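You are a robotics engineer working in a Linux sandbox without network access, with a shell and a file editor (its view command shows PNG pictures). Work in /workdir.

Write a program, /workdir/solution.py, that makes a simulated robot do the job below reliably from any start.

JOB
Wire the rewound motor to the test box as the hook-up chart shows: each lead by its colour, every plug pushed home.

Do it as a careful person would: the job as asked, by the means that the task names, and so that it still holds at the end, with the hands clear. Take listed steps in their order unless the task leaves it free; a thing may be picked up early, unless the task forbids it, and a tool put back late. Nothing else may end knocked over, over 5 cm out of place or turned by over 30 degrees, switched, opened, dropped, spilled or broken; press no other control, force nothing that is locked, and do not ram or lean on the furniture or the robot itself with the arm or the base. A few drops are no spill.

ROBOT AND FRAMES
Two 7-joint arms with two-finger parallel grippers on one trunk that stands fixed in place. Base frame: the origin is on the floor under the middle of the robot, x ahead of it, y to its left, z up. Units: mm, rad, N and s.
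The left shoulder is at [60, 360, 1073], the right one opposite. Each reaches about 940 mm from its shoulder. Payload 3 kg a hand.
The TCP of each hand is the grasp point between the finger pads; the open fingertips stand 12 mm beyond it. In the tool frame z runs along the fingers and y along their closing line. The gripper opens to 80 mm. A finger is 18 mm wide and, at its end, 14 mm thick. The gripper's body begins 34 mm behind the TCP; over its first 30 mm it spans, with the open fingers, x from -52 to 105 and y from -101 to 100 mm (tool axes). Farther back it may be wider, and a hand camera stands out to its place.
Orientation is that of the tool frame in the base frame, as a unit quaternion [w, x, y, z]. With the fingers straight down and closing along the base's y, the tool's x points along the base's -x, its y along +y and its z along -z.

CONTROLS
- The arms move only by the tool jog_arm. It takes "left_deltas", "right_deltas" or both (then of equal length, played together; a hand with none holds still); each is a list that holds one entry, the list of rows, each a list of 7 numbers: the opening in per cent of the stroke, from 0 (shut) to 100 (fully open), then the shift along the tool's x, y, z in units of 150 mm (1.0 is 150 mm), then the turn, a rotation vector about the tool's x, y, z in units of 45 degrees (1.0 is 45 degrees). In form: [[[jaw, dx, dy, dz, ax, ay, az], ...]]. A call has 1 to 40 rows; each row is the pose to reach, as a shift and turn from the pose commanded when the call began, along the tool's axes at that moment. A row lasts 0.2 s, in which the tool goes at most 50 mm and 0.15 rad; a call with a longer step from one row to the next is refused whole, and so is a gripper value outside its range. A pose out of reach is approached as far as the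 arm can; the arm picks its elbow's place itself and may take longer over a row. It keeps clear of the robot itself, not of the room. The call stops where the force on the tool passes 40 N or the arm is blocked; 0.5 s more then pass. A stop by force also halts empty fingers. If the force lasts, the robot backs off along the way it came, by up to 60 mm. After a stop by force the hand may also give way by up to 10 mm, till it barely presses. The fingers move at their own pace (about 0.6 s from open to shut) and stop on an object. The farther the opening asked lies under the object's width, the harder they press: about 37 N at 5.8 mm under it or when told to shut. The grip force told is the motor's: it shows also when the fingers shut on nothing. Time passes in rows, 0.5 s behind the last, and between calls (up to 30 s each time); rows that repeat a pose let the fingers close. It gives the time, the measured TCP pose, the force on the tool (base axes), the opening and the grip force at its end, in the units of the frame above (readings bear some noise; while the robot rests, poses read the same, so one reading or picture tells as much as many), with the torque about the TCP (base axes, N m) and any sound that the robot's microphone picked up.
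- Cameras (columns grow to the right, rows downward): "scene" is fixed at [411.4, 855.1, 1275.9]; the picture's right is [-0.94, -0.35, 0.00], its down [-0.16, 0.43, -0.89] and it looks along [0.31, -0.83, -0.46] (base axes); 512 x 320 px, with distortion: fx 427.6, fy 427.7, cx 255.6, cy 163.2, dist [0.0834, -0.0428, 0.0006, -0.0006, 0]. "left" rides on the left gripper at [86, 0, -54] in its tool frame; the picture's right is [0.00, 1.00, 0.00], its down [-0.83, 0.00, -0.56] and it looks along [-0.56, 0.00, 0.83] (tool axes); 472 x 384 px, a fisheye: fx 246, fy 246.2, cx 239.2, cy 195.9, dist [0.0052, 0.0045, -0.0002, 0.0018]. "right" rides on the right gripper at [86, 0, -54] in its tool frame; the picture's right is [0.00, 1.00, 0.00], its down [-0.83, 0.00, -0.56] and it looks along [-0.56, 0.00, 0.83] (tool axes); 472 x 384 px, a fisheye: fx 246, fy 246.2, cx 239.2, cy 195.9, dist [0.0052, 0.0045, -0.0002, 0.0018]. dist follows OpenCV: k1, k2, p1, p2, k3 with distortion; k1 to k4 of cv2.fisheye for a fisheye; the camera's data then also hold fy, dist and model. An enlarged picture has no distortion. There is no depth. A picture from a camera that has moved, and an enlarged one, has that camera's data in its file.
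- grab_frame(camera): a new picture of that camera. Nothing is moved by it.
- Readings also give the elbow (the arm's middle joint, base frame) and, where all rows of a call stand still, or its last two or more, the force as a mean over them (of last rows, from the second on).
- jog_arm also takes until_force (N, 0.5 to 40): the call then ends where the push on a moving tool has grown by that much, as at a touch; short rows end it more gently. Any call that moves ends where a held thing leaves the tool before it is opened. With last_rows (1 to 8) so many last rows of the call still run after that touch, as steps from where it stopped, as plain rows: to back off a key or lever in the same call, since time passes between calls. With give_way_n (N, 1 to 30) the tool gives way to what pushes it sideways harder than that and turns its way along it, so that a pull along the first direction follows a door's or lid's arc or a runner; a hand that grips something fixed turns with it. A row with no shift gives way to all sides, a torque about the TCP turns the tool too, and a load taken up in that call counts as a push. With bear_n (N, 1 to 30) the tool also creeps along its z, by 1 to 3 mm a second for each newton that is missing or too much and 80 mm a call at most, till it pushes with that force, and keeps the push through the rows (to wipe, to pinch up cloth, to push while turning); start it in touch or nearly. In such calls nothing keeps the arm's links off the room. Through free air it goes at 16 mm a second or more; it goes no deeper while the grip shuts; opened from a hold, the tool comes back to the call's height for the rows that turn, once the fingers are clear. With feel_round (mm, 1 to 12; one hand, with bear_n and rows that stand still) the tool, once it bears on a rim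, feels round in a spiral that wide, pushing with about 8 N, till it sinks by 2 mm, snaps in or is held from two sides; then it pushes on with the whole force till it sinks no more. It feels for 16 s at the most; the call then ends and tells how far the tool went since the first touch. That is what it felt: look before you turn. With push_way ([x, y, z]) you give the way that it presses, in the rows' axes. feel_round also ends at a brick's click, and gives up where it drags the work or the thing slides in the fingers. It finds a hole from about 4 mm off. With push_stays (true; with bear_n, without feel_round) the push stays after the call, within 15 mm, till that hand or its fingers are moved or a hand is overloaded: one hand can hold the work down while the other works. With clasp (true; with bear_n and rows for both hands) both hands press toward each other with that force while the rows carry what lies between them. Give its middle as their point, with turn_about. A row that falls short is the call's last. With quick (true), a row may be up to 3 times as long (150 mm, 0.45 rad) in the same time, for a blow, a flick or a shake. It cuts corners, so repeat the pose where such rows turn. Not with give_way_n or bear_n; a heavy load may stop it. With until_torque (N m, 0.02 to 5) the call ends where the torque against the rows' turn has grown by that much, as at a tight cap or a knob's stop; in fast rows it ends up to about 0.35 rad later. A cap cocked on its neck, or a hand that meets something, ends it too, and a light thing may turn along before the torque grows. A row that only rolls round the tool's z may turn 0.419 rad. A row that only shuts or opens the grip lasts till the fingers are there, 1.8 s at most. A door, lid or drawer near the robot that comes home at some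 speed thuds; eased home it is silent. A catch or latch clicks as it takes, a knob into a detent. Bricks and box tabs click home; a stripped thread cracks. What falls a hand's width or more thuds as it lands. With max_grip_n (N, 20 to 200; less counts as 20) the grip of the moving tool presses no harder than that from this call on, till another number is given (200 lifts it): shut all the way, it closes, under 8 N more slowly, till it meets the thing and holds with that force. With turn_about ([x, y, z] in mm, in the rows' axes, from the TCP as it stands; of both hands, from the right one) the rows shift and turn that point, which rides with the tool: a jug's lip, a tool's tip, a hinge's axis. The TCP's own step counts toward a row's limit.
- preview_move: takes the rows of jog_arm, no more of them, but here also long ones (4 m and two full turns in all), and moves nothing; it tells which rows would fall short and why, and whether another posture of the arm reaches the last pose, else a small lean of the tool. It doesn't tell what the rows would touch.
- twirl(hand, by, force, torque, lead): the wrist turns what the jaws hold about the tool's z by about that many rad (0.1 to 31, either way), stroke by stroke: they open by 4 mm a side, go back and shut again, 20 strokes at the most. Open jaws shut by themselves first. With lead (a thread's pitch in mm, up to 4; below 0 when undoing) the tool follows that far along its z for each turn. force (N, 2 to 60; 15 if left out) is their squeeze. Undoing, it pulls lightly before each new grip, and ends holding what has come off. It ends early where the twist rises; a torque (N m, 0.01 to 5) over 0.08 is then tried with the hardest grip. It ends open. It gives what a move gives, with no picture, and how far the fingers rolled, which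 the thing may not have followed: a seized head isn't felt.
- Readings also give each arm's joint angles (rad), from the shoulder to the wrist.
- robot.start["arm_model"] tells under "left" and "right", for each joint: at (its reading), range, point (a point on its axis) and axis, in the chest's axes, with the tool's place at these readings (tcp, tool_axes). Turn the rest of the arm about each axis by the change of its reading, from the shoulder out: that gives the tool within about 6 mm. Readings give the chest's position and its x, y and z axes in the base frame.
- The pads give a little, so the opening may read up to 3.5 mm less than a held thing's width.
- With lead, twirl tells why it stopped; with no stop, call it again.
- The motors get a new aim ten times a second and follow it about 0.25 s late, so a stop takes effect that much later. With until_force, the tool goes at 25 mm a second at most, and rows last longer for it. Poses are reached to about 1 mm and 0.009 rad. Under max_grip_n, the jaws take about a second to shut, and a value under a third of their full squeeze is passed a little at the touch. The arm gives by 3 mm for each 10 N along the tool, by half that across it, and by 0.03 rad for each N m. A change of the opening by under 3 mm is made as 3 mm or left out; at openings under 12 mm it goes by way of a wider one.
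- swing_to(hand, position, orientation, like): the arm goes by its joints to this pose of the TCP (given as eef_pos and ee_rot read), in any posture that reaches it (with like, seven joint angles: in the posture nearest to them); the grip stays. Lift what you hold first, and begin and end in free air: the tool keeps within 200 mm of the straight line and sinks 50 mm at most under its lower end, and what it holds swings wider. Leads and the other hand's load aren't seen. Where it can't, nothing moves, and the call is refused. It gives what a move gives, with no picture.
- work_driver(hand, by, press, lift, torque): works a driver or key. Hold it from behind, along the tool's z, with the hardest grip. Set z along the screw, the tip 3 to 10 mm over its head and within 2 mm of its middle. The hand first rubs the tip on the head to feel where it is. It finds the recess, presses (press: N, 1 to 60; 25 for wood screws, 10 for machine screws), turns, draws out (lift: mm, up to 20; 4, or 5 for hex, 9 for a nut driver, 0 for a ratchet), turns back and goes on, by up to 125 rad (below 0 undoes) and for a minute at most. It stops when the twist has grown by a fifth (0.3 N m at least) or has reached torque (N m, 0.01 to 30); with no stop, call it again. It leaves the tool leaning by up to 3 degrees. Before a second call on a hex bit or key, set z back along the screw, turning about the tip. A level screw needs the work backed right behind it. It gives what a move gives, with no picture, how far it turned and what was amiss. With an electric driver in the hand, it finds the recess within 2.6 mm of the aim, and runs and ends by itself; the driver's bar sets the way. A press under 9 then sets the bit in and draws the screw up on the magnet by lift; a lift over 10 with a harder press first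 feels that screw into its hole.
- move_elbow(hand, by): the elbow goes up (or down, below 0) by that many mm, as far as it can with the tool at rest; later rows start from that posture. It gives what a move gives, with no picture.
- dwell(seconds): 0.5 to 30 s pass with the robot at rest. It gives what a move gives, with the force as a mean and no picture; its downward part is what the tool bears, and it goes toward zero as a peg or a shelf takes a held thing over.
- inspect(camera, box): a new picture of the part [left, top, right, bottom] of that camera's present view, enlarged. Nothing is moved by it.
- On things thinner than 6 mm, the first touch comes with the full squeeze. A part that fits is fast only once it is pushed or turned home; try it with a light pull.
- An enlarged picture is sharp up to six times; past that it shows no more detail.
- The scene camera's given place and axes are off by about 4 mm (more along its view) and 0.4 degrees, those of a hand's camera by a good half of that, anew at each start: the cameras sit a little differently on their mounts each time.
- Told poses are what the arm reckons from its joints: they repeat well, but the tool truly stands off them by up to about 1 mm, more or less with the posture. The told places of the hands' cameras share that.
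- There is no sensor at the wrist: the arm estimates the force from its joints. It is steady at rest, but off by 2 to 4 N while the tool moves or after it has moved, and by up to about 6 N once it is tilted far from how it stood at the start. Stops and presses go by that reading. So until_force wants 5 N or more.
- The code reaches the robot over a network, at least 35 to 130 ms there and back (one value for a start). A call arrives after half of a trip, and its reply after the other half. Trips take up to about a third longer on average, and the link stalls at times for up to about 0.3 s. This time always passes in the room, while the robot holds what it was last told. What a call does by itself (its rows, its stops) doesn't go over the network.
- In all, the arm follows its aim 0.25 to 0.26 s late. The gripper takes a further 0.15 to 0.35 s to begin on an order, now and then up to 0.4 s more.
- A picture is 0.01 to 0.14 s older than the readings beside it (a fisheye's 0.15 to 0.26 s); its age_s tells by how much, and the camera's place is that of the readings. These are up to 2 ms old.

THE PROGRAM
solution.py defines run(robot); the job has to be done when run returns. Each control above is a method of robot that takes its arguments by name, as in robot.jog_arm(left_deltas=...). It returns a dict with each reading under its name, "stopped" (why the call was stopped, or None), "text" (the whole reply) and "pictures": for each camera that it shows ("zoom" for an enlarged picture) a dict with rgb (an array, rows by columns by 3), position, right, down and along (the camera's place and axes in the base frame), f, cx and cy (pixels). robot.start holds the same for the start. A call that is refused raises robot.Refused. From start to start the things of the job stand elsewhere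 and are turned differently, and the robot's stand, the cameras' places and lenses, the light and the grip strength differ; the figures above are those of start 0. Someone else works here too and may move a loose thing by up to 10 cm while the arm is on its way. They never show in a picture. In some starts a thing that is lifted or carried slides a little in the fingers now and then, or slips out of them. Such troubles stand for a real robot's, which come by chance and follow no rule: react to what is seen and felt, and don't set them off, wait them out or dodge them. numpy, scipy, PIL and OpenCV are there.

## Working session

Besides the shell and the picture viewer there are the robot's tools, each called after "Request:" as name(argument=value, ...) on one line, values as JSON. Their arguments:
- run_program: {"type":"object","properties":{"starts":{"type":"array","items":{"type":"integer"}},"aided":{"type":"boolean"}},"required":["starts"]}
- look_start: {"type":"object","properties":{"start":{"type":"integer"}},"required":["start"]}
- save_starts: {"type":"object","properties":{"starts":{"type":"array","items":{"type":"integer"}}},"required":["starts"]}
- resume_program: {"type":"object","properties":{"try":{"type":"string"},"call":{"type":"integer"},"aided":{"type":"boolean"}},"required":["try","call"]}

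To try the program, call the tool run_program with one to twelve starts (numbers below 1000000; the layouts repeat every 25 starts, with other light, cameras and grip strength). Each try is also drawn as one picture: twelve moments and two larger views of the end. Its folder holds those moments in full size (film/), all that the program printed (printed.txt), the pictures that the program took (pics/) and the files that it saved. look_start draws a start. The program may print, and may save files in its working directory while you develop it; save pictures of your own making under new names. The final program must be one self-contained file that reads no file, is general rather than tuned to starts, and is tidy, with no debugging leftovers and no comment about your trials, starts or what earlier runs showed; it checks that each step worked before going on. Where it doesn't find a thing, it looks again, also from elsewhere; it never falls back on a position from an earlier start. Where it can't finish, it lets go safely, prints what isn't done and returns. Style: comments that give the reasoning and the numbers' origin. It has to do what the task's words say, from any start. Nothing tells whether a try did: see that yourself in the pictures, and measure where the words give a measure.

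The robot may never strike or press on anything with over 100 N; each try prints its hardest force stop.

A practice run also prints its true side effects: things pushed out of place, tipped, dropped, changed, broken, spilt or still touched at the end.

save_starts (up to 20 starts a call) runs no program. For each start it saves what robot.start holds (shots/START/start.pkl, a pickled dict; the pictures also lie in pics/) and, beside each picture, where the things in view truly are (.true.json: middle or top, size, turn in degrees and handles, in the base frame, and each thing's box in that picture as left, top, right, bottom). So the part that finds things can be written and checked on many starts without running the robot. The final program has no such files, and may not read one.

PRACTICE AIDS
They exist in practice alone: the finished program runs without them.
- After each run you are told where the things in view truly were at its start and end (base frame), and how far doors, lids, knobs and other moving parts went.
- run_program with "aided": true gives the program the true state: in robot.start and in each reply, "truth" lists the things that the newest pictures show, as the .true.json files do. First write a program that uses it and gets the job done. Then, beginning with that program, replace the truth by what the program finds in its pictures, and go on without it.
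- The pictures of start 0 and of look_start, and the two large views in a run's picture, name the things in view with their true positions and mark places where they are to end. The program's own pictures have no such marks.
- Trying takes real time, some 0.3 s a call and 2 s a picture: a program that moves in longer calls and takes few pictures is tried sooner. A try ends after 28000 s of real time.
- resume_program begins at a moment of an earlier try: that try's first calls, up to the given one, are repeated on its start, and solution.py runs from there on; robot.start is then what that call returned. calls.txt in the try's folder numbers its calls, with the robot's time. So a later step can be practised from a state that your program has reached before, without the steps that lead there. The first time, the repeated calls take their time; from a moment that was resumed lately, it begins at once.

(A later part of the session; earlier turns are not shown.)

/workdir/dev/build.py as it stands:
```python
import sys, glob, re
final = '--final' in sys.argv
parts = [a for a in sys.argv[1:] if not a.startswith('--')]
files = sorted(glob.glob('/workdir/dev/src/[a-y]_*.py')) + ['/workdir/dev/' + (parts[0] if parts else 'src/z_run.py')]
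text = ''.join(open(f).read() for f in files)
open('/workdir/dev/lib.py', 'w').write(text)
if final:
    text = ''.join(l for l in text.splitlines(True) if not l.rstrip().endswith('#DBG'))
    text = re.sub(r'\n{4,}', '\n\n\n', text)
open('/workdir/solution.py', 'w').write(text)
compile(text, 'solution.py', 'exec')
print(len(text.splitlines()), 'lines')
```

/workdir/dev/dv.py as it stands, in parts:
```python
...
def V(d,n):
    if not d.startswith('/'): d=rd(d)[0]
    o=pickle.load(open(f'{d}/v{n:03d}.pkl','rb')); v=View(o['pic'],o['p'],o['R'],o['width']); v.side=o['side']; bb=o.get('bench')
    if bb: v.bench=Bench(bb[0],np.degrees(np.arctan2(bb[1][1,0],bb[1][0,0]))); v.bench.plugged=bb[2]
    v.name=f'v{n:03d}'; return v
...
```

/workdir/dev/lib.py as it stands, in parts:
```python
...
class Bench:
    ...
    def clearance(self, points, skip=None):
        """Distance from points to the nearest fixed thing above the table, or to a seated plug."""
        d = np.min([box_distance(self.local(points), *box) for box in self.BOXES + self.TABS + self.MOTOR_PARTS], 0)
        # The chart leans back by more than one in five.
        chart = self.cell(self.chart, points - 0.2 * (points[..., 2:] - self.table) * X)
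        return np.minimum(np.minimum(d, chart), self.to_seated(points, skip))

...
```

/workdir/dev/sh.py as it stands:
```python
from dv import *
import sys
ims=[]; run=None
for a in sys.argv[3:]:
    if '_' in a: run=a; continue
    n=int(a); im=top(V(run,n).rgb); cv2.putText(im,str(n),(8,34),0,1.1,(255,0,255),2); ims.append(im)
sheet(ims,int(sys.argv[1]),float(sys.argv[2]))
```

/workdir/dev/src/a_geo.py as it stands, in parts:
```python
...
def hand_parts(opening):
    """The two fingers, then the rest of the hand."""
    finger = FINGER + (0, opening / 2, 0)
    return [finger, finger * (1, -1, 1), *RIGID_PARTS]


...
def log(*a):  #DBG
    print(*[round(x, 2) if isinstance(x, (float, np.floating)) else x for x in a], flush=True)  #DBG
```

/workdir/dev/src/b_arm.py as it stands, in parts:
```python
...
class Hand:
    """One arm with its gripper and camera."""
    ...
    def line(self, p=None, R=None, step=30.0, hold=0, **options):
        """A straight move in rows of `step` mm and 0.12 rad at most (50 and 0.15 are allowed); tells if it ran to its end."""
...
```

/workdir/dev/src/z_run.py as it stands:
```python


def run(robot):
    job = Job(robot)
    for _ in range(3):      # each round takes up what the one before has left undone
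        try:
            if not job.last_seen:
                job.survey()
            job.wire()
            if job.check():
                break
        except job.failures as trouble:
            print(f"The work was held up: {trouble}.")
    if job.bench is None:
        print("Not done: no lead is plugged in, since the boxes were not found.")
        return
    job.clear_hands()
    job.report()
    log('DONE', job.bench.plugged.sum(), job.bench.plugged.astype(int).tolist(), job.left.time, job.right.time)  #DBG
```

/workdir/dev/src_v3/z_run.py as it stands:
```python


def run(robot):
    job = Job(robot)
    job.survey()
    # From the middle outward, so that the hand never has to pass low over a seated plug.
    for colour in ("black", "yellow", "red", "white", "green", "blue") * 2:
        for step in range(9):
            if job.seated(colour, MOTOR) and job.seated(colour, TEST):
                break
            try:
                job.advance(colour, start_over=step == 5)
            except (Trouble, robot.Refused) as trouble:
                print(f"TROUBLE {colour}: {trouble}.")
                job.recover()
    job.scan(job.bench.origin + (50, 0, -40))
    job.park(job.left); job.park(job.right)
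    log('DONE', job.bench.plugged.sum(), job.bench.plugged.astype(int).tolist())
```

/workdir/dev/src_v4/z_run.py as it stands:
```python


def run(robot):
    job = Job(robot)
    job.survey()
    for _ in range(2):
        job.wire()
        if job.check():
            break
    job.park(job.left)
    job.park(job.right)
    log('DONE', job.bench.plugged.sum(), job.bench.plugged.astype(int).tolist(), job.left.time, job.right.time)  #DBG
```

View /workdir/runs/038_start59/film.png

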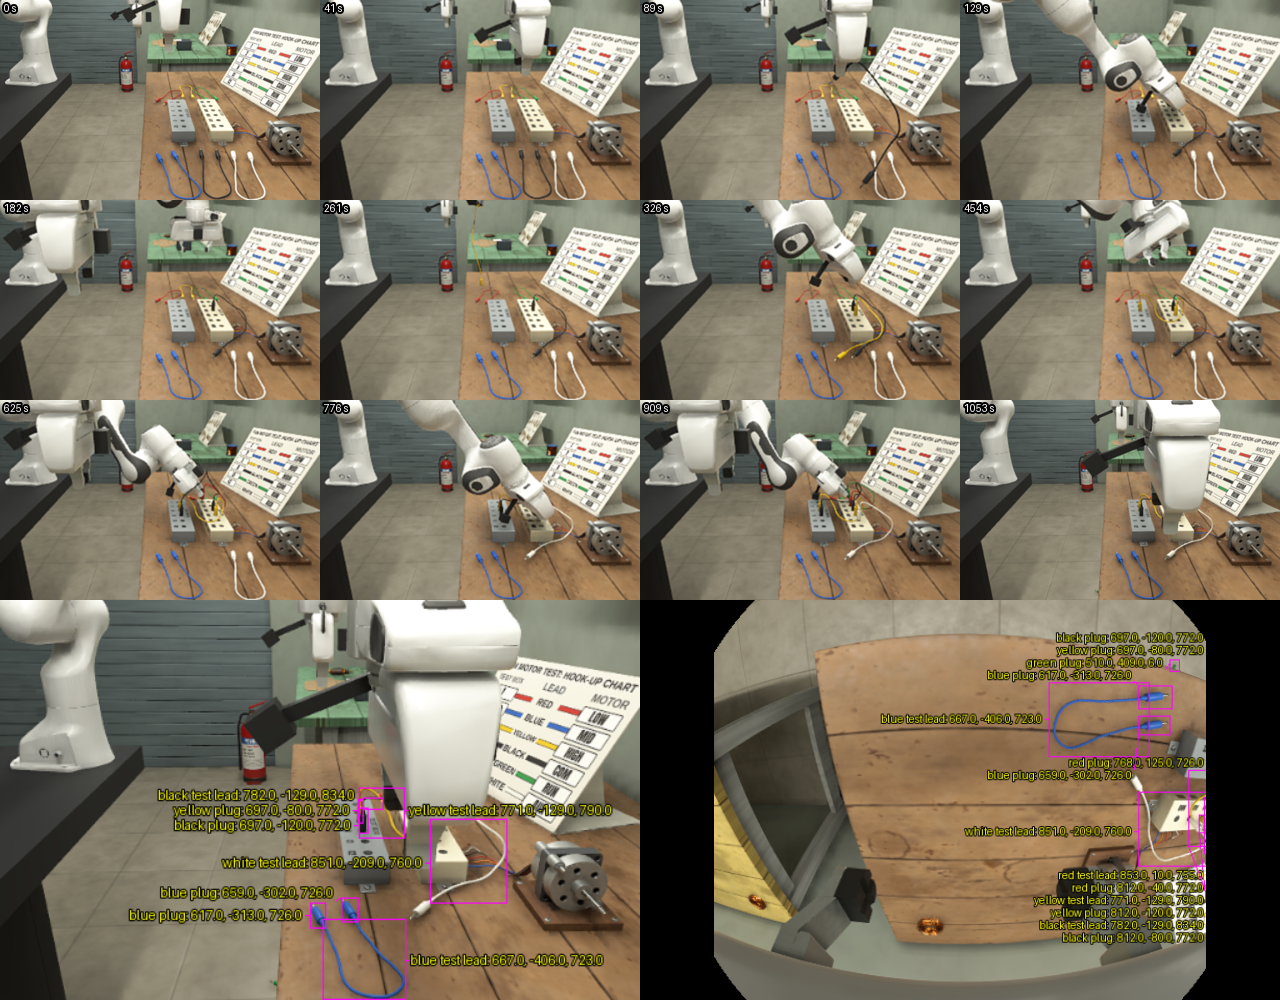

